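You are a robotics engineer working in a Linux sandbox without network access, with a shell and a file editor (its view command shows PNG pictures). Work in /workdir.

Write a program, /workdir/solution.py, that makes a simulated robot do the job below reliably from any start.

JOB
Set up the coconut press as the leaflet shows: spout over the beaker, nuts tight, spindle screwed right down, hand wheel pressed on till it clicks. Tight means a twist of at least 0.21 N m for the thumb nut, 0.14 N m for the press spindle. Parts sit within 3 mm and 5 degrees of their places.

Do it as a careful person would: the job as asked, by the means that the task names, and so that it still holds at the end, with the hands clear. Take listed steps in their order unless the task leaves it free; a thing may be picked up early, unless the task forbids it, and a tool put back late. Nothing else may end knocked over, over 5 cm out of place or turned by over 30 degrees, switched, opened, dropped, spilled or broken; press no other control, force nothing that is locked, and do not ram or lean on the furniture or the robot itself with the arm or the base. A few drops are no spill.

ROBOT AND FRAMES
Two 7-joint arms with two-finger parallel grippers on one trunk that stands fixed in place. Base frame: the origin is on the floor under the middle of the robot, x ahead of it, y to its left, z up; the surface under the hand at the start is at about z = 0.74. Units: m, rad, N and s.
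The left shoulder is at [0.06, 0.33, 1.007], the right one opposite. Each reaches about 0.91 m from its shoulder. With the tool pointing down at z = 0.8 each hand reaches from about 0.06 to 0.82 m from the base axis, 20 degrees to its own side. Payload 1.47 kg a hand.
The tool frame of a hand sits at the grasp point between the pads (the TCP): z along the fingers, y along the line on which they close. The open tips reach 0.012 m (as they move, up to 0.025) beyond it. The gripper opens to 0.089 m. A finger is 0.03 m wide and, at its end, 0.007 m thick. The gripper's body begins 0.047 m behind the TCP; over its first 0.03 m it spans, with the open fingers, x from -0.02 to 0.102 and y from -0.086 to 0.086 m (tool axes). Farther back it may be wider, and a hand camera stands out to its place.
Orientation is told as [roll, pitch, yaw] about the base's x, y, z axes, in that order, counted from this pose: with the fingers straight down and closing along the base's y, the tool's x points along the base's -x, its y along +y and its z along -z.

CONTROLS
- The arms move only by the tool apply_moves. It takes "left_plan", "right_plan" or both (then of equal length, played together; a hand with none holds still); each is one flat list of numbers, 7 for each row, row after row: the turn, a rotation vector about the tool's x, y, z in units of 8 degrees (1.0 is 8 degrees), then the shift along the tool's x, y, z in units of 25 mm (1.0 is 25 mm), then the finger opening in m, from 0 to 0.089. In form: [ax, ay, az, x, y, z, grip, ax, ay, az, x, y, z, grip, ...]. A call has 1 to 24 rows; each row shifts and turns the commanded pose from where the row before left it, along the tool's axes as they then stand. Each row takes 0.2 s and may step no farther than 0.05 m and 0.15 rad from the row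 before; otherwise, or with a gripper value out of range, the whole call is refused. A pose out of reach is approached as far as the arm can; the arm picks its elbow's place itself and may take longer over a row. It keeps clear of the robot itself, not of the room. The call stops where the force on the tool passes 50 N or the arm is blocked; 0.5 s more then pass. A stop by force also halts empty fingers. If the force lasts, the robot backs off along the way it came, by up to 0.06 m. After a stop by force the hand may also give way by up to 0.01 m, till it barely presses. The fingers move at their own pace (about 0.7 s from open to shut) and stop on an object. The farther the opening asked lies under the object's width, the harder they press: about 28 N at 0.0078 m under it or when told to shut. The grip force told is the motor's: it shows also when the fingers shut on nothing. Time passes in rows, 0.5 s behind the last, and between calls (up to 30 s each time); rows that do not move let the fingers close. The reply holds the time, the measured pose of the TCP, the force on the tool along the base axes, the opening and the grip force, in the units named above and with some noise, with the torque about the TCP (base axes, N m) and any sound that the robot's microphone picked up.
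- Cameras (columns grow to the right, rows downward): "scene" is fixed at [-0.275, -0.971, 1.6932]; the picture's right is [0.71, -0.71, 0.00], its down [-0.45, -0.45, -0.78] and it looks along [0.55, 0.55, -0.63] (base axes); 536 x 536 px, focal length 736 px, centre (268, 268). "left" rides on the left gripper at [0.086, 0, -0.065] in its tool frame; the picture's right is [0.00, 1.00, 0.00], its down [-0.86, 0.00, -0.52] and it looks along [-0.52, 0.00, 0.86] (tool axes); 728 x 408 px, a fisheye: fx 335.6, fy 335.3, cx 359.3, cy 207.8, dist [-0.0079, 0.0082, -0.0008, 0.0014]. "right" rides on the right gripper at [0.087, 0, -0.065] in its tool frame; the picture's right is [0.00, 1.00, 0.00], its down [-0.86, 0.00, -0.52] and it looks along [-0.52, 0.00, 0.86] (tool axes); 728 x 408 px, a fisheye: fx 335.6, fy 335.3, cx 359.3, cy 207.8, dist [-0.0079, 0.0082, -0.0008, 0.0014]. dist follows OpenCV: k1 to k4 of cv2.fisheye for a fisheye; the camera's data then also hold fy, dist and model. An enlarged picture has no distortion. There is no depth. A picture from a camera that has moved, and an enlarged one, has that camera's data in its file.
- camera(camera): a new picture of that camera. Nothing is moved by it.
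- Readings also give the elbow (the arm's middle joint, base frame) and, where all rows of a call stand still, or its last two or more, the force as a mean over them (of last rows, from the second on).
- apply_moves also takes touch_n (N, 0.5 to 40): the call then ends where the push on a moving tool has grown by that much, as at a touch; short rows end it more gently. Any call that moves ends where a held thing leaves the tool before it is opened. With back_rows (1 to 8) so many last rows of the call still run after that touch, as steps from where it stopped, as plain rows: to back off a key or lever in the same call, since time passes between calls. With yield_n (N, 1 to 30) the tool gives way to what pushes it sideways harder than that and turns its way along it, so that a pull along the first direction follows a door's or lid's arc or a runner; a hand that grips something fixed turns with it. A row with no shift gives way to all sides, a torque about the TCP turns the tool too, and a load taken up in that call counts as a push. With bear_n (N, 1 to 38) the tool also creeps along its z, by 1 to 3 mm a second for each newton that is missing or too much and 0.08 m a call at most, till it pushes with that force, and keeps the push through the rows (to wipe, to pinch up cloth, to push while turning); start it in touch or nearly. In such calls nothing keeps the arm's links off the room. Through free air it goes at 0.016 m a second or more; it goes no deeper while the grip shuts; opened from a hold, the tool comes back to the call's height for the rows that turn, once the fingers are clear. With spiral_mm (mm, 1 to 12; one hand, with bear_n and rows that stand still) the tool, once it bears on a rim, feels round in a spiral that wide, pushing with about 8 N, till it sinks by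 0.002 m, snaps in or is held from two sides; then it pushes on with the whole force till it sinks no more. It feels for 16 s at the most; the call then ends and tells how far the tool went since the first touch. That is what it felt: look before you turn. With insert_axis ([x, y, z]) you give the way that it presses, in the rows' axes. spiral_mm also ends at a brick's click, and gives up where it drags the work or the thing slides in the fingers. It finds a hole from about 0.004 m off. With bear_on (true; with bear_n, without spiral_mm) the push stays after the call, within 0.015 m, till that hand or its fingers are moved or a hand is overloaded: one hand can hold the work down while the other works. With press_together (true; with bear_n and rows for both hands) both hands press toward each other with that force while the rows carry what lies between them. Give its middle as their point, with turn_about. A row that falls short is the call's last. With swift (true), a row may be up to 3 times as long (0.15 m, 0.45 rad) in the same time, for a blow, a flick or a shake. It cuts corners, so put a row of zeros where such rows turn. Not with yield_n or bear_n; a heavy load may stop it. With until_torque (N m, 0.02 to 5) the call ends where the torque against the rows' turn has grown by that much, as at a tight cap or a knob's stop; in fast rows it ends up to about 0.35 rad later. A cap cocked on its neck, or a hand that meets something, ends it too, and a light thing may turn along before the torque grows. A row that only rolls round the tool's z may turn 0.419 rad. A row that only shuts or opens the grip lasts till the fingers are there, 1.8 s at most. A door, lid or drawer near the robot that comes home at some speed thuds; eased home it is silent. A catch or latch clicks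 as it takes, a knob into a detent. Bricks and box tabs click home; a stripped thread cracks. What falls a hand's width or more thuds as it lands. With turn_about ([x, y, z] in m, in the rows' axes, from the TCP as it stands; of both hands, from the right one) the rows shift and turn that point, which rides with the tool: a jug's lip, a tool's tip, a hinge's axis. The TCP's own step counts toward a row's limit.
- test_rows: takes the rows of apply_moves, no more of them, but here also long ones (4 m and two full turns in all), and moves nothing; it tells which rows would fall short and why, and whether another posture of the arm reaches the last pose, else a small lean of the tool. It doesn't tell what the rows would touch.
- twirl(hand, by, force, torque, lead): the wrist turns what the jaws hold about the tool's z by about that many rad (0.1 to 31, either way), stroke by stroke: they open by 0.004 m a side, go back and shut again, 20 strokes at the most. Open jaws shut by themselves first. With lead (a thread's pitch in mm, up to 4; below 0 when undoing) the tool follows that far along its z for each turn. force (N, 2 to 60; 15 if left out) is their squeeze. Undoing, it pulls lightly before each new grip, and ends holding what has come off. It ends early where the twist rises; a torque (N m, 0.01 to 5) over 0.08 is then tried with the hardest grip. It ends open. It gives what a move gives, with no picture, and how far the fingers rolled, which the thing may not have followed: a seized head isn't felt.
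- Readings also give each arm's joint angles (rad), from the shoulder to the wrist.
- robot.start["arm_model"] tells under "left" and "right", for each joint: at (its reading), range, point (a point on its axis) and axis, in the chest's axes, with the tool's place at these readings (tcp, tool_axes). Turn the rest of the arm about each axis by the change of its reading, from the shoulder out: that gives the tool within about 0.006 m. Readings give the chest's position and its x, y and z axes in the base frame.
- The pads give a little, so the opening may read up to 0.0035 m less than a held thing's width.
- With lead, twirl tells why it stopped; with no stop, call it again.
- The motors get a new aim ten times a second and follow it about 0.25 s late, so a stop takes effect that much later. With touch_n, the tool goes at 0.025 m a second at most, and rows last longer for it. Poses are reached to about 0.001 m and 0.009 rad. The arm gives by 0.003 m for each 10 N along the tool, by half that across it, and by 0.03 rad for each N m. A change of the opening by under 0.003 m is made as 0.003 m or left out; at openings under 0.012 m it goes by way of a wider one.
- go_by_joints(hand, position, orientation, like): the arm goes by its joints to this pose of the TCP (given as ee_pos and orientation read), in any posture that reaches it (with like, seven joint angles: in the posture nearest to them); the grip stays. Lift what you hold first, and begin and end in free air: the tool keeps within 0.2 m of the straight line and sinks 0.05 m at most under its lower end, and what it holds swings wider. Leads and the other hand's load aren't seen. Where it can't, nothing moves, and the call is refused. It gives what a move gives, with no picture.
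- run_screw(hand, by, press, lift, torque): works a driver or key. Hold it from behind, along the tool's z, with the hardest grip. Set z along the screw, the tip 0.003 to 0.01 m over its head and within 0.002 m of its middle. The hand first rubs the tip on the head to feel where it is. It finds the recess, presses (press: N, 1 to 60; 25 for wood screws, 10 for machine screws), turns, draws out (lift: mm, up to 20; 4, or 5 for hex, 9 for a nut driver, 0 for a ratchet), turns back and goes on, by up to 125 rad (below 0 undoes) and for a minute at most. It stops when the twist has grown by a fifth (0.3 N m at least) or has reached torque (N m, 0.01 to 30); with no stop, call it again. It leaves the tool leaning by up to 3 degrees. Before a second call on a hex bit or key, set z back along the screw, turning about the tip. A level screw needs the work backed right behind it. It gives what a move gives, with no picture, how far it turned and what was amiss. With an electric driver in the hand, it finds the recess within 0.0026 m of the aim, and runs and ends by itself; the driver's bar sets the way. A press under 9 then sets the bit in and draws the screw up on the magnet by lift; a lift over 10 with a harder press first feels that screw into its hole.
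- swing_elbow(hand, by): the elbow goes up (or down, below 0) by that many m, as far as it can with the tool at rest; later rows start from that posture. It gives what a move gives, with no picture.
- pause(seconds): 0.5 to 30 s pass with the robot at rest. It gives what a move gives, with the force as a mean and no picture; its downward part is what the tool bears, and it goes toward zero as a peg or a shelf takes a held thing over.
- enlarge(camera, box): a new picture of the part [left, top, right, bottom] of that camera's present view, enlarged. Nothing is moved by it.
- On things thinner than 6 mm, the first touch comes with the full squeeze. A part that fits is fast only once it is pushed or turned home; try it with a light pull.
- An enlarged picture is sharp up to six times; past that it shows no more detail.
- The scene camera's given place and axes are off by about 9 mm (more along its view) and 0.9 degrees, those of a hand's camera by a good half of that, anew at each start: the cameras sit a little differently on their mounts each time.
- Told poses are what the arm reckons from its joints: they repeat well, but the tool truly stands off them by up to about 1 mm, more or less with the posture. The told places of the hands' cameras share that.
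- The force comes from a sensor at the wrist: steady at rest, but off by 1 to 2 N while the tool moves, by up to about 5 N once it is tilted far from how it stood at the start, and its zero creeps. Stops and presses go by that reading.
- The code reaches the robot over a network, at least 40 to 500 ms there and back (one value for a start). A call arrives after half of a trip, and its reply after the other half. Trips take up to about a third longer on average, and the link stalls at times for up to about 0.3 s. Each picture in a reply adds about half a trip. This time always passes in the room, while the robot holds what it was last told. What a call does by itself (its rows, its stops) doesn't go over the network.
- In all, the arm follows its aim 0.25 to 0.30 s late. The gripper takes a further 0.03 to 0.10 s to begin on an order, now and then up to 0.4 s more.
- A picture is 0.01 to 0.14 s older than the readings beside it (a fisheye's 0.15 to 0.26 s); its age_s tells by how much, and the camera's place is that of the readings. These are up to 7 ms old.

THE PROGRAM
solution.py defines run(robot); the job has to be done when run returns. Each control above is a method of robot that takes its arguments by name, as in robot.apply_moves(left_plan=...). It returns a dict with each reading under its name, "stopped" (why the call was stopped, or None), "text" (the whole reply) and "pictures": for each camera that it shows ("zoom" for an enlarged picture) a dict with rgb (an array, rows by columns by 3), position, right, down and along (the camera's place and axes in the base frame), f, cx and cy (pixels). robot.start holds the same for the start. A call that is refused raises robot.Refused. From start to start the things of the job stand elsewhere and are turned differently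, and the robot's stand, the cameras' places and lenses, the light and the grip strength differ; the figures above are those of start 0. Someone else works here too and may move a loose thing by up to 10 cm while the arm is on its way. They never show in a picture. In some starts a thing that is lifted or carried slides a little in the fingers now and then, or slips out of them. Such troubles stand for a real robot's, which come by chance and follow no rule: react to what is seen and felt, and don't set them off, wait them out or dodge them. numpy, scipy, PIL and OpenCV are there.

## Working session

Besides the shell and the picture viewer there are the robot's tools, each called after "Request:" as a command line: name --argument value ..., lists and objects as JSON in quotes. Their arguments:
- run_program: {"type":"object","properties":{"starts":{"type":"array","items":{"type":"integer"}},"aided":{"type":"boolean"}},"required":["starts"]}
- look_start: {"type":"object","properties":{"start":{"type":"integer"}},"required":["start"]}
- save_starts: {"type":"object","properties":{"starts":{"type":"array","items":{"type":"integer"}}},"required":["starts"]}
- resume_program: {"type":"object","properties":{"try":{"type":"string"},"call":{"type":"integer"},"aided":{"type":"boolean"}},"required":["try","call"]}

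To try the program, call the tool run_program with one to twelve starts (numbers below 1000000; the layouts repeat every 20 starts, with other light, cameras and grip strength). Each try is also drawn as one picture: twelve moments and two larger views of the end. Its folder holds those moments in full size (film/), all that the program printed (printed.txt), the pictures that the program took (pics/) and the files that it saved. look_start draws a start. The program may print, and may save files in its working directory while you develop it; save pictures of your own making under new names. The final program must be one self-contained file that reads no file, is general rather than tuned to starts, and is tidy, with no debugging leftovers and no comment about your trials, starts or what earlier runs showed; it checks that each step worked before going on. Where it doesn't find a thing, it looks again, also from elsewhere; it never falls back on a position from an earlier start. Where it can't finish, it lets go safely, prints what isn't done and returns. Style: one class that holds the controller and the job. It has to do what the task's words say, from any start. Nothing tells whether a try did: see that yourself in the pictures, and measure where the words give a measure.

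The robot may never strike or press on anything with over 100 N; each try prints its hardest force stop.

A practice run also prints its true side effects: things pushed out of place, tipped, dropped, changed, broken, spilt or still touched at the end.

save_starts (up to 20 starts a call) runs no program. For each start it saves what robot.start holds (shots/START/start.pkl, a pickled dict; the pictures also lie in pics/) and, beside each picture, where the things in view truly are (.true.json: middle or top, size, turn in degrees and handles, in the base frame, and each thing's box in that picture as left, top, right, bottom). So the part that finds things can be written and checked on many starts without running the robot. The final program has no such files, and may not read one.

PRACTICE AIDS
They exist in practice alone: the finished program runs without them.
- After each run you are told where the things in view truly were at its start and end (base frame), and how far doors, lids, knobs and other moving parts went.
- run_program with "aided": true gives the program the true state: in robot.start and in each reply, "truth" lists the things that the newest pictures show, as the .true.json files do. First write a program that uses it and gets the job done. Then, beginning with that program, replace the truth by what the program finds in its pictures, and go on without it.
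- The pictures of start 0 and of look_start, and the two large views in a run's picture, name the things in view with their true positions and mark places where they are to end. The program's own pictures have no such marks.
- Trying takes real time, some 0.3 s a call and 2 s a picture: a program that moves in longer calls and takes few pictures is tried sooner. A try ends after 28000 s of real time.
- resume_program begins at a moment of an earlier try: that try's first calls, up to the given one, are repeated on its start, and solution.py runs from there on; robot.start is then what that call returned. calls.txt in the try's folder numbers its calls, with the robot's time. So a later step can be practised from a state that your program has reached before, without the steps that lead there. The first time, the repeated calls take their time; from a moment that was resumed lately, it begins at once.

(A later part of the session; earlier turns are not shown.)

```bash
cd /workdir && ls && ls src runs && cat src/a_geom.py src/b_shapes.py
```

```text
corr.pkl
dev0.py
dev_collect.py
dev_log.py
dev_t.py
dev_x1.py
dev_x2.py
dimfit.py
dims.py
lib.py
m.png
m2.png
mont.py
mount.pkl
mount2.pkl
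pics
runs
short.sh
shots
sift.py
solution.py
src
start0
t.py
t2.py
t3.py
tr.py
tv.py
tv1.py
runs:
002_start1
003_start1
004_start1
005_start1
006_start0
006_start12
006_start16
006_start17
006_start2
006_start3
006_start5
006_start9
007_start1
008_start1
009_start1
010_start1
011_start1
012_start1
013_start1
014_start1
015_start1
016_start1
017_start1
018_start1
019_start1
020_start1
021_start1
022_start1
023_start1

src:
a_geom.py
b_shapes.py
c_vision.py
d_arm.py
e_motion.py
"""Sets up the coconut press: beaker, pan, basket, cake, plate, bar, nuts, spindle, wheel.

Every part is described by a few tubes and boxes. The same description is used to find the part
in the hand cameras (by its edges), to measure it in the fingers, and to keep the hands off it.
Poses are 4 x 4 matrices in metres; the shapes are written down in millimetres.
"""
import itertools
from types import SimpleNamespace

import cv2
import numpy as np
from scipy import ndimage
from scipy.optimize import least_squares
from scipy.spatial.transform import Rotation

MM = 0.001
DEG = np.pi / 180
TABLE_Z = 0.74


# ---------------------------------------------------------------------------------- poses

def shift(x=0.0, y=0.0, z=0.0):
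    pose = np.eye(4)
    pose[:3, 3] = x, y, z
    return pose


def turn(x=0.0, y=0.0, z=0.0):
    pose = np.eye(4)
    pose[:3, :3] = cv2.Rodrigues(np.array([x, y, z], float))[0]
    return pose


def nudge(step):
    """The pose that a step (three shifts, three turns) stands for."""
    return shift(*step[:3]) @ turn(*step[3:])


def inverse(pose):
    return np.linalg.inv(pose)


def apply(pose, points):
    return np.asarray(points) @ pose[:3, :3].T + pose[:3, 3]


def rotation_vector(pose):
    return Rotation.from_matrix(pose[:3, :3]).as_rotvec()


def heading(pose):
    return np.arctan2(pose[1, 0], pose[0, 0])


def lean(pose):
    """The angle between a pose's z axis and the plumb line."""
    return np.arccos(min(1.0, abs(pose[2, 2])))


def wrap(angle):
    return (angle + np.pi) % (2 * np.pi) - np.pi


def apart(a, b):
    """The level distance between two poses."""
    return np.linalg.norm(a[:2, 3] - b[:2, 3])


def standing(x, y, z=TABLE_Z, yaw=0.0):
    return shift(x, y, z) @ turn(z=yaw)


def pointing_down(x, y, z, yaw):
    """A tool pose with the fingers down and the camera on the side that yaw points to."""
    return standing(x, y, z, yaw) @ turn(x=np.pi)


def raised(pose, by):
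    return shift(z=by) @ pose


def at_height(pose, z):
    return raised(pose, z - pose[2, 3])


# --------------------------------------------------------------------------------- solids

def tube(radius, low, high, bore=0.0, bevel=0.0, x=0.0, y=0.0, drawn=True):
    return SimpleNamespace(round=True, frame=shift(x * MM, y * MM, (low + high) / 2 * MM),
                           half=np.array([radius, radius, (high - low) / 2]) * MM,
                           bore=bore * MM, bevel=bevel * MM, drawn=drawn)


def box(xs, ys, zs, yaw=0.0, drawn=True):
    spans = np.array([xs, ys, zs], float) * MM
    return SimpleNamespace(round=False, frame=turn(z=yaw * DEG) @ shift(*spans.mean(1)),
                           half=np.abs(spans[:, 1] - spans[:, 0]) / 2, drawn=drawn)


def placed(shape, pose):
    return [SimpleNamespace(**{**vars(solid), "frame": pose @ solid.frame}) for solid in shape]


def distance_to(shape, points):
    """How far each point is from the nearest solid; below zero inside one."""
    nearest = np.full(len(points), np.inf)
    for solid in shape:
        local = (points - solid.frame[:3, 3]) @ solid.frame[:3, :3]
        if solid.round:
            radius = np.hypot(local[:, 0], local[:, 1])
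            across = radius - solid.half[0]
            if solid.bore:
                across = np.maximum(across, solid.bore - radius)
            beyond = np.c_[across, np.abs(local[:, 2]) - solid.half[2]]
        else:
            beyond = np.abs(local) - solid.half
        outside = np.linalg.norm(np.maximum(beyond, 0), axis=1)
        nearest = np.minimum(nearest, outside + np.minimum(beyond.max(1), 0))
    return nearest


def hidden_by(shape, points, eye):
    """Which points have a solid between them and the eye."""
    hidden = np.zeros(len(points), bool)
    for solid in shape:
        start = (points - solid.frame[:3, 3]) @ solid.frame[:3, :3]
        ray = (eye - points) @ solid.frame[:3, :3] + 1e-9

        def through_cylinder(radius):
            a, b = (ray[:, :2] ** 2).sum(1), (ray[:, :2] * start[:, :2]).sum(1)
            root = np.sqrt(np.maximum(b * b - a * ((start[:, :2] ** 2).sum(1) - radius ** 2), 0))
            return (-b - root) / a, (-b + root) / a

        half = solid.half - [0, 0, solid.bevel] if solid.round else solid.half
        ends = np.stack([(-half - start) / ray, (half - start) / ray])
        enter, leave = np.maximum(ends.min(0).max(1), 0), np.minimum(ends.max(0).min(1), 1)
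        hollow = 0
        if solid.round:
            near, far = through_cylinder(half[0])
            enter, leave = np.maximum(enter, near), np.minimum(leave, far)
            near, far = through_cylinder(solid.bore)
            hollow = np.maximum(np.minimum(leave, far) - np.maximum(enter, near), 0)
        hidden |= (leave - enter - hollow) * np.linalg.norm(ray, axis=1) > 0.3 * MM
    return hidden


def outline(shape, eye, spacing):
    """Points and directions along the edges and silhouettes of solids, as seen from the eye."""
    points, tangents = [np.zeros((0, 3))], [np.zeros((0, 3))]

    def line(frame, a, b):
        length = np.linalg.norm(b - a)
        count = int(length / spacing + 0.3)
        if count:
            points.append(apply(frame, a + np.outer((np.arange(count) + 0.5) / count, b - a)))
            tangents.append(np.tile(frame[:3, :3] @ (b - a) / length, (count, 1)))

    def circle(frame, radius, z):
        angle = np.linspace(0, 2 * np.pi, max(12, int(2 * np.pi * radius / spacing)), False)
        cos, sin = np.cos(angle), np.sin(angle)
        points.append(apply(frame, np.c_[radius * cos, radius * sin, np.full_like(cos, z)]))
        tangents.append(np.c_[-sin, cos, 0 * cos] @ frame[:3, :3].T)

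    for solid in shape:
        if solid.round:
            radius, _, top = solid.half
            for side in (-1, 1):
                circle(solid.frame, radius, side * (top - solid.bevel))
                if solid.bevel:
                    circle(solid.frame, radius - solid.bevel, side * top)
                if solid.bore:
                    circle(solid.frame, solid.bore, side * top)
            x, y, _ = apply(inverse(solid.frame), eye)
            if np.hypot(x, y) > radius:
                for side in (-1, 1):
                    angle = np.arctan2(y, x) + side * np.arccos(radius / np.hypot(x, y))
                    end = np.array([radius * np.cos(angle), radius * np.sin(angle),
                                    top - solid.bevel])
                    line(solid.frame, end * [1, 1, -1], end)
        else:
            for axis, a, b in itertools.product(range(3), (-1, 1), (-1, 1)):
                line(solid.frame, np.roll([-1, a, b], axis) * solid.half,
                     np.roll([1, a, b], axis) * solid.half)
    return np.vstack(points), np.vstack(tangents)


# ------------------------------------------------------------------------ the press's parts
# The base's frame lies on the table under the press's axis: x runs through the posts and the
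# beaker's ring is on -y. Every other part has its frame in the middle of its underside.

POST_X, RING_Y = 82, -94
FOOT = [box((-99, 99), (-126.7, 61), (0, 14))]
RING = [tube(28.7, 14, 19.2, bore=25.4, y=RING_Y)]
PLATFORM = [tube(63.3, 58.5, 66), tube(24, 14, 58.5, drawn=False),
            *[box((57, 63.3), (-7, 7), (66, 73), yaw) for yaw in (45, 135, 225, 315)]]
POSTS = [tube(7.8, 12, 162, bevel=1.7, x=x) for x in (-POST_X, POST_X)]
STUDS = [tube(3.85, 161, 196, bevel=0.8, x=x) for x in (-POST_X, POST_X)]
BUSH = [tube(13.5, 16, 21, bore=7.65)]
SHAPES = {
    "base": PLATFORM + FOOT + RING + POSTS + STUDS,
    "leaflet": placed([box((0, 3), (-210, 210), (0, 306))], turn(y=30 * DEG)),
    "beaker": [tube(24.6, 0, 41.2, bore=21.7), tube(21.7, 0, 3, drawn=False)],
    "pan": [tube(56, 0, 26, bore=52.7), tube(52.7, 0, 4, drawn=False),
            box((-11.8, -9.3), (-84, -55), (0, 16)), box((9.3, 11.8), (-84, -55), (0, 16)),
            box((-9.3, 9.3), (-84, -55), (0, 4), drawn=False),
            *[box((44, 53), (-4, 4), (4, 14), yaw, drawn=False) for yaw in (45, 135, 225, 315)]],
    "basket": [tube(42.6, 0, 62, bore=39.9)],
    "dish": [box((-60, 60), (-60, 60), (0, 10))],
    "cake": [tube(27.4, 0, 48, bevel=2.6)],
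    "plate": [tube(38.8, 1.5, 7), tube(12, 4, 38, bevel=2)],
    "bar": BUSH + [box((-100, 100), (-15.8, 15.8), (0, 16)),
                   *[tube(4.9, 0, 16, x=x) for x in (-POST_X, POST_X)]],
    "nut": [tube(14.4, 4, 16, bore=4.3), tube(9, 0, 4, bore=4.3, drawn=False)],
    "holder": [tube(13.4, 5, 30.2, bore=8.1), box((-28, 28), (-28, 28), (0, 5))],
    "spindle": [tube(13.5, 42, 60, bevel=1.5), tube(4.8, 59, 73, bevel=1),
                tube(5.5, 0, 43, bevel=1), *[tube(7, z, z + 1.2) for z in np.arange(3.9, 41, 4)]],
    "wheel": [tube(27.7, 17.5, 30), tube(11, 0, 17.5)],
}


def tip_reach(gap):
    """How far the finger tips stand beyond the tool point; their linkage swings on an arc."""
    return np.sqrt(0.055 ** 2 - (gap / 2 - 0.009) ** 2) - 0.030


def hand_shape(gap):
    """The fingers, their linkage, the gripper's body and its camera, in the tool frame."""
    pad, tip = gap / 2 / MM, tip_reach(gap) / MM
    shape = []
    for side in (-1, 1):
        for width, thick, start, end in ((15, 7, 0, 20), (15, 13, 20, 38), (15, 24, 38, 50),
                                         (16, 42, 50, 95)):
            shape.append(box((-width, width), (side * pad, side * (pad + thick)),
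                             (tip - end, tip - start)))
    return shape + [box((-20, 20), (-45, 45), (-77, -47)), box((-38, 38), (-55, 55), (-150, -77)),
                    box((68, 118), (-18, 18), (-105, -55)), box((38, 105), (-9, 9), (-150, -95))]
```

```bash
cd /workdir && cat src/c_vision.py
```

```text
# ------------------------------------------------------------------------------- pictures

def camera_pose(picture):
    pose = shift(*picture["position"])
    axes = np.column_stack([picture["right"], picture["down"], picture["along"]])
    pose[:3, :3] = Rotation.from_matrix(axes).as_matrix()
    return pose


def make_view(picture, pose, blockers=()):
    """A picture with its lens, its camera's pose and the solids known to be in front of it."""
    fisheye = picture.get("model") == "fisheye"
    return SimpleNamespace(
        rgb=np.asarray(picture["rgb"]), pose=pose, blockers=list(blockers), edges=None,
        focal=np.array([picture["f"], picture.get("fy", picture["f"])]),
        centre=np.array([picture["cx"], picture["cy"]]) - 0.5,
        distortion=np.asarray(picture["dist"]) if fisheye else None)


def project(view, points):
    local = (np.asarray(points) - view.pose[:3, 3]) @ view.pose[:3, :3]
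    if view.distortion is None:
        flat = local[..., :2] / np.maximum(local[..., 2:], 1e-4)
    else:
        radius = np.linalg.norm(local[..., :2], axis=-1, keepdims=True) + 1e-12
        angle = np.arctan2(radius, local[..., 2:])
        bent = angle * np.polyval([*view.distortion[::-1], 1], angle ** 2)
        flat = local[..., :2] / radius * bent
    return flat * view.focal + view.centre


def on_plane(view, pixels, z):
    """Where the rays of pixels meet a level plane, as complex numbers x + iy."""
    flat = (pixels - view.centre) / view.focal
    ahead = np.ones(len(flat))
    if view.distortion is not None:
        bent = np.linalg.norm(flat, axis=1) + 1e-9
        ahead = bent / np.tan(bent / np.polyval([*view.distortion[::-1], 1], bent ** 2))
    rays, eye = np.c_[flat, ahead] @ view.pose[:3, :3].T, view.pose[:3, 3]
    return (eye + rays * (z - eye[2]) / np.minimum(rays[:, 2:], -1e-3)) @ [1, 1j, 0]


def in_picture(view, pixels, margin=3):
    size = np.array(view.rgb.shape[1::-1])
    return ((pixels >= margin) & (pixels <= size - 1 - margin)).all(-1)


def sample(image, pixels):
    grid = np.asarray(pixels, np.float32).reshape(len(pixels), -1, 2)
    values = cv2.remap(image, grid, None, cv2.INTER_LINEAR, borderMode=cv2.BORDER_REPLICATE)
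    return values.reshape(*np.shape(pixels)[:-1], *image.shape[2:])


def edges_of(view):
    """The picture's gradients and, for each pixel, the nearest edge's distance and direction."""
    if view.edges is None:
        smooth = cv2.GaussianBlur(view.rgb.astype(np.float32), (0, 0), 1.0)
        smooth = 100 * np.log(smooth + 40)
        gx, gy = (cv2.Sobel(smooth, cv2.CV_32F, *order, scale=1 / 8) for order in ((1, 0), (0, 1)))
        size = np.hypot(gx, gy).max(2)
        floor = max(0.55, 2.2 * np.percentile(size[size > 1e-3], 35))
        thin = cv2.Canny(np.int16(gx * 100), np.int16(gy * 100), 100 * floor, 190 * floor,
                         L2gradient=True)
        direction = ((gx + 1j * gy) ** 2).sum(2)
        direction /= np.abs(direction) + 1e-9
        gap, nearest = ndimage.distance_transform_edt(thin == 0, return_indices=True)
        view.edges = SimpleNamespace(gx=gx, gy=gy, floor=floor, gap=gap.astype(np.float32),
                                     direction=direction[tuple(nearest)])
    return view.edges


def visible_outline(view, shape, pose, spacing):
    """The points and directions of a part's outline that the view shows, in the part's frame."""
    eye = view.pose[:3, 3]
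    own_eye = apply(inverse(pose), eye)
    points, tangents = outline([solid for solid in shape if solid.drawn], own_eye, spacing)
    world = apply(pose, points)
    keep = in_picture(view, project(view, world)) & ~hidden_by(shape, points, own_eye)
    keep[keep] = ~hidden_by(view.blockers, world[keep], eye)
    return points[keep], tangents[keep]


def project_outline(view, poses, points, tangents):
    """Pixels and unit normals (as complex numbers) of an outline, for one pose or many."""
    axes, origin = np.swapaxes(poses[..., :3, :3], -1, -2), poses[..., None, :3, 3]
    pixels = project(view, points @ axes + origin)
    along = project(view, (points + 0.1 * MM * tangents) @ axes + origin) - pixels
    normals = along[..., 1] - 1j * along[..., 0]
    return pixels, normals / (np.abs(normals) + 1e-12)


def pixel_size(view, pose):
    """The length that a pixel spans at a pose."""
    local = apply(inverse(view.pose), pose[:3, 3])
    depth = local[2] if view.distortion is None else np.linalg.norm(local)
    return max(depth, 0.02) / view.focal[0]


def edge_support(view, poses, points, tangents, tolerance):
    """For each pose, how many points of an outline lie on edges that run the same way."""
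    edges = edges_of(view)
    width, scores = max(1.0, tolerance / pixel_size(view, poses[len(poses) // 2])), []
    for chunk in np.array_split(poses, 1 + len(poses) * len(points) // 200000):
        pixels, normals = project_outline(view, chunk, points, tangents)
        inside = in_picture(view, pixels)
        column, row = np.moveaxis(np.rint(pixels * inside[..., None]).astype(int), -1, 0)
        aligned = (edges.direction[row, column] * np.conj(normals) ** 2).real
        near = np.exp(-0.5 * (edges.gap[row, column] / width) ** 2)
        scores.append((aligned * aligned * aligned * near * inside).sum(1))
    return np.concatenate(scores)


def match(views, shape, poses, tolerance, spacing=2.5 * MM):
    """For each of some neighbouring poses, the share of the outline that lies on edges."""
    poses = np.asarray(poses)
    middle, support, total = poses[len(poses) // 2], np.zeros(len(poses)), 0.02 / spacing
    weights = np.array([pixel_size(view, middle) for view in views]) ** -4.0
    for view, weight in zip(views, weights / weights.max(initial=0)):
        points, tangents = visible_outline(view, shape, middle, spacing)
        support += weight * edge_support(view, poses, points, tangents, tolerance)
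        total += weight * len(points)
    return support / total


def edge_offsets(view, pixels, normals, reach):
    """How far along its normal each pixel is from the likeliest edge; NaN where none is."""
    edges = edges_of(view)
    steps = np.arange(-np.ceil(reach) - 1, np.ceil(reach) + 1.1, 0.5)
    unit = np.c_[normals.real, normals.imag]
    probes = pixels[:, None] + steps[:, None] * unit[:, None]
    gx, gy = sample(edges.gx, probes), sample(edges.gy, probes)
    nx, ny = unit.T[:, :, None, None]
    across = ndimage.gaussian_filter1d(np.linalg.norm(gx * nx + gy * ny, axis=2), 1.0, axis=1)
    along = np.linalg.norm(gx * ny - gy * nx, axis=2)[:, 1:-1]
    before, here, after = across[:, :-2], across[:, 1:-1], across[:, 2:]
    peaks = (here > before) & (here >= after) & (here > 1.5 * edges.floor) & (here > 1.5 * along)
    merit = peaks * here ** 0.3 * np.exp(-(steps[1:-1] / reach) ** 2)
    best = np.arange(len(pixels)), merit.argmax(1)
    bend = np.minimum((before - 2 * here + after)[best], -1e-9)
    offsets = steps[1:-1][best[1]] + 0.25 * (before - after)[best] / bend
    return np.where(merit[best] > 0, offsets, np.nan)


def align(views, shape, poses_for, spread, reaches, start=0.0):
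    """The parameters that lay a shape's outline on the edges of all views.

    poses_for turns parameters into the shape's pose in each view; spread says how far each
    parameter may be expected to lie from zero; reaches are the search widths, round by round.
    """
    spread = np.asarray(spread, float)
    values = start / spread
    for reach in reaches:
        poses = poses_for(values * spread)
        varied = [poses_for((values + 0.01 * step) * spread) for step in np.eye(len(spread))]
        slopes, misses, widths = [], [], []
        for index, (view, pose) in enumerate(zip(views, poses)):
            points, tangents = visible_outline(view, shape, pose, 2.5 * pixel_size(view, pose))
            if len(points) == 0:
                continue
            pixels, normals = project_outline(view, pose, points, tangents)
            width = max(1.5, reach / pixel_size(view, pose))
            offsets = edge_offsets(view, pixels, normals, width)
            found = np.isfinite(offsets)
            moved = np.array([project(view, apply(other[index], points)) for other in varied])
            slope = ((moved - pixels) * np.c_[normals.real, normals.imag]).sum(2).T / 0.01
            slopes.append(slope[found])
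            misses.append(offsets[found])
            widths.append(np.full(found.sum(), width))
        if not slopes:
            break
        slope, miss, width = np.vstack(slopes), np.concatenate(misses), np.concatenate(widths)
        change = np.zeros(len(spread))
        for _ in range(6):
            weight = 1 / (width ** 2 + (3 * (miss - slope @ change)) ** 2)
            change = np.linalg.solve(slope.T * weight @ slope + np.eye(len(spread)),
                                     slope.T * weight @ miss - values)
        values += change
    return values * spread



# -------------------------------------------------------------------------- finding parts

CELL = 0.003
GRID = np.mgrid[0.18:0.95:CELL, -0.78:0.78:CELL]
COLOURS = {"red": (2, 16, 0.38), "teal": (175, 35, 0.35), "brass": (40, 16, 0.35)}


def colour_mask(view, colour):
    hue, within, least = COLOURS[colour]
    smooth = cv2.GaussianBlur(view.rgb.astype(np.float32), (0, 0), 1.0) + 3
    hsv = cv2.cvtColor(smooth, cv2.COLOR_RGB2HSV)
    return np.float32((np.abs(wrap((hsv[..., 0] - hue) * DEG)) < within * DEG)
                      & (hsv[..., 1] > least))


def showing(views, pose):
    """The three nearest of the views that have a place in their picture."""
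    views = [view for view in views if in_picture(view, project(view, pose[:3, 3]))]
    return sorted(views, key=lambda view: pixel_size(view, pose))[:3]


def table_map(views, images, height):
    """The views' images, laid on the grid at a height above the table and blended."""
    points = np.c_[GRID[0].ravel(), GRID[1].ravel(), np.full(GRID[0].size, TABLE_Z + height)]
    total, weights = 0, 0.02
    for view, image in zip(views, images):
        eye, pixels = view.pose[:3, 3], project(view, points)
        weight = ((eye[2] - TABLE_Z) / np.linalg.norm(points - eye, axis=1)) ** 8
        seen = in_picture(view, pixels) & (weight > 0.01)
        seen[seen] = ~hidden_by(view.blockers, points[seen], eye)
        weight = (weight * seen).reshape(GRID[0].shape)
        total = total + weight * sample(image, pixels.reshape(*weight.shape, 2))
        weights = weights + weight
    return np.float32(total / weights)


def peaks_of(scores, count):
    cells = np.argwhere((scores == ndimage.maximum_filter(scores, 9)) & (scores > 1e-3))
    return sorted(map(tuple, cells), key=lambda cell: -scores[cell])[:count]


def red_slabs(views, slab, count):
    """Likely poses, but for half turns, of a part that has a red box as its biggest solid."""
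    red = table_map(views, [colour_mask(view, "red") for view in views], 2 * slab.half[2])
    offsets = np.mgrid[-55:56, -55:56].transpose(1, 2, 0) @ [CELL, 1j * CELL]
    yaws, scores = np.arange(0, 180, 3) * DEG, []
    for yaw in yaws:
        local = offsets * np.exp(-1j * yaw)
        beyond = np.maximum(np.abs(local.real) - slab.half[0], np.abs(local.imag) - slab.half[1])
        inside, border = beyond < 0, (beyond > 0) & (beyond < 0.02)
        scores.append(cv2.filter2D(red, -1, inside / inside.sum() - border / border.sum(),
                                   borderType=cv2.BORDER_CONSTANT))
    best = np.argmax(scores, 0)
    return [standing(GRID[0][cell], GRID[1][cell], yaw=yaws[best[cell]])
            for cell in peaks_of(np.max(scores, 0), count)]


def ring_centres(views, shape, height, count):
    """Likely poses of a round part: every edge votes for the centres of the rims it may be on."""
    votes = np.zeros(GRID[0].shape)
    for view in views:
        edges = edges_of(view)
        rows, columns = np.nonzero(edges.gap == 0)
        along = 1j * np.sqrt(edges.direction[rows, columns])
        pixels = np.c_[columns, rows]
        for solid in [solid for solid in shape[:2] if solid.round and solid.drawn]:
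            z = TABLE_Z + height + solid.frame[2, 3] + solid.half[2] - solid.bevel / 2
            points = on_plane(view, pixels, z)
            steps = on_plane(view, pixels + np.c_[along.real, along.imag], z) - points + 1e-12
            for radius, side in itertools.product(
                    {solid.half[0] - solid.bevel / 2, solid.bore} - {0}, (1j, -1j)):
                centres = points + side * radius * steps / np.abs(steps)
                cells = np.rint((np.c_[centres.real, centres.imag] - GRID[:, 0, 0]) / CELL)
                cells = cells[((cells >= 0) & (cells < votes.shape)).all(1)]
                np.add.at(votes, tuple(cells.astype(int).T), 1)
    around = ndimage.gaussian_filter(votes, 4)
    scores = (ndimage.gaussian_filter(votes, 0.8) - around) / np.sqrt(around + 1)
    return [standing(GRID[0][cell], GRID[1][cell], TABLE_Z + height)
            for cell in peaks_of(scores, count)]


def busy_spots(views, count):
    """Small places with much contrast in the midst of bare table."""
    contrast = [np.minimum(np.hypot(edges.gx, edges.gy).mean(2), 12) for edges in
                map(edges_of, views)]
    busy = table_map(views, contrast, 0.012)
    scores = ndimage.gaussian_filter(busy, 3) - ndimage.gaussian_filter(busy, 14)
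    return [standing(GRID[0][cell], GRID[1][cell]) for cell in peaks_of(scores, count)]


def best_nearby(views, shape, guesses, span, step):
    """The best of some guesses, each tried at every step within a span around it."""
    count = round(span / step)
    offsets = np.array([shift(x * step, y * step) for x, y in
                        itertools.product(range(-count, count + 1), repeat=2)])
    poses = [offsets @ guess for guess in guesses]
    scores = [match(views, shape, some, 0.6 * step, max(step, 2.5 * MM)) for some in poses]
    return np.concatenate(poses)[np.argmax(scores)]


def settle(views, shape, pose, spread, reach=3 * MM):
    """A pose fitted to the edges, and its score; spread is in mm and degrees, in base axes."""
    centre = shift(*(pose @ shape[0].frame)[:3, 3])
    free = np.flatnonzero(spread)

    def poses_for(values):
        step = np.zeros(6)
        step[free] = values
        return [centre @ nudge(step) @ inverse(centre) @ pose] * max(1, len(views))

    spread = (np.array(spread) * np.repeat([MM, DEG], 3))[free]
    fitted = poses_for(align(views, shape, poses_for, spread, np.geomspace(reach, 0.6 * MM, 6)))[0]
    return fitted, match(views, shape, [fitted], 0.7 * MM)[0]


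def find_base(views):
    """The base's pose and score: the red foot gives its place, the edges its quarter turn."""
    found = [(None, 0)]
    for slab in red_slabs(views, FOOT[0], 1):
        guesses = [slab @ turn(z=(quarter + slight) * DEG) @ shift(y=-FOOT[0].frame[1, 3])
                   for quarter in (0, 90, 180, 270) for slight in (-3, 0, 3)]
        near = showing(views, slab)
        pose = best_nearby(near, SHAPES["base"], guesses, 12 * MM, 4 * MM)
        found.append(settle(near, SHAPES["base"], pose, (5, 5, 0, 0, 0, 3), 5 * MM))
    return found[-1]


def calibrate(views, base):
    """A hand camera's offset from its told pose, and the base's pose, from views all round it."""
    spread = np.array([5 * MM, 5 * MM, 0.02, *[4 * MM] * 3, *[0.008] * 3])
    shape = SHAPES["base"]

    def poses_for(values):
        return [view.pose @ inverse(view.pose @ nudge(values[3:])) @ base
                @ standing(*values[:2], 0, values[2]) for view in views]

    def score(values):
        return np.mean([match([view], shape, [pose], 0.7 * MM)
                        for view, pose in zip(views, poses_for(values))])

    heights = [raised(base, z * MM) for z in (-10, 0, 10)]
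    seen = np.array([best_nearby([view], shape, heights, 20 * MM, 2 * MM) for view in views])
    rough = least_squares(lambda values: np.r_[
        (poses_for(values * spread) - seen)[:, :3, 3].ravel() / np.tile([MM, MM, 6 * MM], len(seen)),
        values], np.zeros(9)).x * spread
    fits = [align(views, shape, poses_for, spread, np.geomspace(reach, 0.6 * MM, 8), rough)
            for reach in (2.5 * MM, 5 * MM)]
    best = max(fits, key=score)
    return nudge(best[3:]), base @ standing(*best[:2], 0, best[2]), score(best)
```

```bash
cd /workdir && cat src/d_arm.py src/e_motion.py dev_log.py
```

```text
# -------------------------------------------------------------------------------- the arms

HANDS = {"left": 1, "right": -1}
OPEN = 0.089
TRAVEL_Z = 1.03
ELBOW_UP = np.array([0, 0, 0, 1.6, 0, 1.3, 0])
POSE_SCATTER = np.diag([0.35 * MM] * 3 + [0.003] * 3) ** 2


def forward(arm, joints):
    """The tool pose and each joint's point and axis."""
    pose, points, axes = shift(*arm.chest), [], []
    for point, axis, angle in zip(arm.points, arm.axes, joints - arm.joints):
        points.append(apply(pose, point))
        axes.append(pose[:3, :3] @ axis)
        link = turn(*axis * angle)
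        link[:3, 3] = point - link[:3, :3] @ point
        pose = pose @ link
    return pose @ arm.tool, np.array(points), np.array(axes)


def bearing(arm, point):
    return np.arctan2(point[1] - arm.shoulder[1], point[0] - arm.shoulder[0])


def split_pose(arm, pose):
    """A tool pose as position, tilt from plumb and roll against the arm's own direction."""
    axis = np.cross([0, 0, -1], pose[:3, 2])
    tilt = axis * lean(pose) / (np.linalg.norm(axis) + 1e-12)
    roll = wrap(heading(turn(*-tilt) @ pose) - bearing(arm, pose[:3, 3]))
    return np.array([*pose[:3, 3], *tilt[:2], roll])


def join_pose(arm, x, y, z, tilt_x, tilt_y, roll):
    upright = pointing_down(0, 0, 0, roll + bearing(arm, (x, y)))
    return shift(x, y, z) @ turn(tilt_x, tilt_y) @ upright


def solve_arm(arm, pose):
    """Elbow-up joint angles and joint points for a tool pose; None where it is out of reach."""
    joints = ELBOW_UP.copy()
    joints[0] = -arm.side * bearing(arm, pose[:3, 3])
    joints[6] = arm.side * split_pose(arm, pose)[5]
    for _ in range(25):
        tool, points, axes = forward(arm, joints)
        error = np.r_[pose[:3, 3] - tool[:3, 3], rotation_vector(pose @ inverse(tool))]
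        if np.linalg.norm(error) < 0.5 * MM:
            return joints, points
        jacobian = np.c_[np.cross(axes, tool[:3, 3] - points), axes].T * [1, 1, 0, 1, 1, 1, 1]
        step = jacobian.T @ np.linalg.solve(jacobian @ jacobian.T + 1e-5 * np.eye(6), error)
        joints = joints + step / max(1, np.abs(step).max() / 0.5)
    return None


def joint_room(arm, joints):
    """How far a posture is from the joints' ends, a straight elbow and a straight wrist."""
    ends = np.minimum(joints - arm.limits[:, 0], arm.limits[:, 1] - joints)
    return min(ends[:6].min() - 0.1, ends[6] - 0.4, joints[3] - 0.7, joints[5] - 0.4)


def level_reach(arm, z):
    """How far from its shoulder a hand that points down gets with ease at a height."""
    return 0.076 + np.sqrt(0.636 ** 2 - (z + 0.247 - arm.shoulder[2]) ** 2)


def within_reach(arm, pose, spare=0.0):
    """The pose, drawn toward the shoulder as far as is needed to reach it."""
    away = pose[:2, 3] - arm.shoulder[:2]
    excess = max(0, np.linalg.norm(away) + spare - level_reach(arm, pose[2, 3]))
    return shift(*-away / np.linalg.norm(away) * excess) @ pose


def straight_path(arm, start, end, step):
    """Poses from start to end, one a row, rolling the way that the wrist's range allows."""
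    a, b = split_pose(arm, start), split_pose(arm, end)
    swing = np.linalg.norm((b - a)[3:5]) + abs(
        b[5] - a[5] + wrap(bearing(arm, b) - bearing(arm, a)))
    count = int(np.ceil(max(1, np.linalg.norm((b - a)[:3]) / step, swing / 0.13)))
    while True:
        path = [join_pose(arm, *values) for values in np.linspace(a, b, count + 1)]
        if all(np.linalg.norm(rotation_vector(inverse(p) @ q)) < 0.14
               for p, q in zip(path, path[1:])):
            return path[1:]
        count += 1



class Trouble(Exception):
    """A step could not be done."""


class CoconutPress:
    """The controller and the job."""

    def __init__(self, robot):
        self.robot = robot
        self.state = robot.start
        self.arms = {hand: self.describe_arm(hand) for hand in HANDS}
        self.poses = {}
        self.fitted = []

    def describe_arm(self, hand):
        model = self.state["arm_model"][hand]
        chest = np.array(self.state["chest position"])
        tool = shift(*model["tcp"])
        tool[:3, :3] = np.transpose(model["tool_axes"])
        picture = self.state["pictures"][hand]
        return SimpleNamespace(
            side=HANDS[hand], chest=chest, shoulder=chest + model["point"][0], tool=tool,
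            points=np.array(model["point"]), axes=np.array(model["axis"]),
            joints=np.array(model["at"]), limits=np.array(model["range"]),
            lens=picture, mount=inverse(self.tool(hand)) @ camera_pose(picture),
            correction=np.eye(4), aim=self.tool(hand), doubt=POSE_SCATTER,
            grip=OPEN, load=None, hold=None)

    # ------------------------------------------------------------------------- moving

    def tool(self, hand):
        pose = shift(*self.state[f"{hand}_ee_pos"])
        pose[:3, :3] = Rotation.from_euler("xyz", self.state[f"{hand}_orientation"]).as_matrix()
        return pose @ turn(y=np.pi)

    def gap(self, hand):
        return self.state[f"{hand}_finger_gap"]

    def track_aim(self, hand, aim=None):
        """Keeps a Kalman estimate of the commanded pose, from which the next rows count."""
        arm, tool = self.arms[hand], self.tool(hand)
        if aim is None or np.linalg.norm((tool - aim)[:3, 3]) > 5 * MM:
            arm.aim, arm.doubt = tool, 4 * POSE_SCATTER
            return
        carry = np.eye(6)
        carry[:3, 3:] = np.cross((aim - arm.aim)[:3, 3], np.eye(3))
        doubt = carry @ arm.doubt @ carry.T + 0.02 * POSE_SCATTER
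        gain = doubt @ inverse(doubt + POSE_SCATTER)
        step = gain @ np.r_[(tool - aim)[:3, 3], rotation_vector(tool @ inverse(aim))]
        arm.aim = shift(*aim[:3, 3]) @ nudge(step) @ shift(*-aim[:3, 3]) @ aim
        arm.doubt = doubt - gain @ doubt

    def follow(self, hand, path, **options):
        """Moves through the poses of a path; tells whether it got to the end unstopped."""
        arm = self.arms[hand]
        for first in range(0, len(path), 24):
            poses, plan = path[first:first + 24], []
            for before, after in zip([arm.aim, *poses], poses):
                step = inverse(before) @ after
                plan += [*rotation_vector(step) / (8 * DEG), *step[:3, 3] / 0.025, arm.grip]
            options[f"{hand}_plan"] = np.round(plan, 6).tolist()
            self.state = self.robot.apply_moves(**options)
            free = not (self.state["stopped"] or {"bear_n", "yield_n"} & set(options))
            self.track_aim(hand, poses[-1] if free else None)
            if self.state["stopped"]:
                return False
        return True

    def move(self, hand, *waypoints, step=0.04, **options):
        arm, path = self.arms[hand], []
        for start, end in zip([arm.aim, *waypoints], waypoints):
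            path += straight_path(arm, start, end, step)
        return self.follow(hand, path + path[-1:], **options)

    def set_grip(self, hand, opening):
        self.arms[hand].grip = opening
        self.follow(hand, [self.arms[hand].aim])

    def rest_pose(self, hand):
        arm = self.arms[hand]
        return join_pose(arm, 0.36, 0.52 * arm.side, 1.07, 0, 0, 0)

    def get_ready(self, hand):
        """Brings an arm to its own side, with the elbow up and the wrist in mid range."""
        rest = self.rest_pose(hand)
        self.follow(hand, [at_height(self.tool(hand), z)
                           for z in np.linspace(self.tool(hand)[2, 3], rest[2, 3], 6)])
        angles = Rotation.from_matrix((rest @ turn(y=np.pi))[:3, :3]).as_euler("xyz")
        self.state = self.robot.go_by_joints(
            hand=hand, position=rest[:3, 3].tolist(), orientation=angles.tolist(),
            like=solve_arm(self.arms[hand], rest)[0].tolist())
        self.track_aim(hand)

import pickle,time
np.set_printoptions(precision=2,suppress=True,linewidth=200)
T0=time.time(); LOG=open('log.txt','w')
def say(*a): print(*a,file=LOG,flush=True)
class Spy:
    def __init__(s,robot): s.r=robot; s.start=robot.start; s.Refused=robot.Refused; s.n=0; s.pics=[]
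    def __getattr__(s,name):
        def call(**k):
            r=getattr(s.r,name)(**k); s.n+=1
            h=k.get('hand') or ('left' if 'left_plan' in k else 'right' if 'right_plan' in k else None)
            o={a:(round(b,3) if isinstance(b,float) else b) for a,b in k.items() if a not in('left_plan','right_plan','hand','like','position','orientation')}
            if h:
                say(f"#{s.n} t{r["time_s"]:.0f}/{time.time()-T0:.0f} {name[:5]} {h[0]} {o or ''} p",np.array(r[h+'_ee_pos'])*1000-[0,0,740],'o',r[h+'_orientation'],'F',r[h+'_force'],'M',r[h+'_moment'],'g',round(r[h+'_finger_gap']*1000,1),r[h+'_finger_force'],{a:b for a,b in r.items() if not a.startswith(('left','right','chest','text','pictures','truth','time_s')) and b is not None} or '')
            elif name!='pause': say(f"#{s.n} {name} {o}"); s.pics.append((s.n,r))
            return r
        return call
def resumed(robot,k=1):
    st=robot.start
    s0=pickle.load(open(f'/workdir/shots/{k}/start.pkl','rb')); robot.start={**s0,**{k:v for k,v in st.items() if k!='pictures'}}
    robot=Spy(robot); robot.start=s0; j=CoconutPress(robot); j.state=robot.pause(seconds=.5)
    for h in HANDS: j.track_aim(h); j.arms[h].grip=j.gap(h); say(h,j.tool(h)[:3,3]*1000)
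    def pic(h,*names,box=[160,0,568,408]):
        j.state=robot.pause(seconds=.5); r=robot.enlarge(camera=h,box=box)
        for t in r['truth']:
            if any(n in t['name'] for n in names): say('   truth',t)
    return robot,j,pic
```

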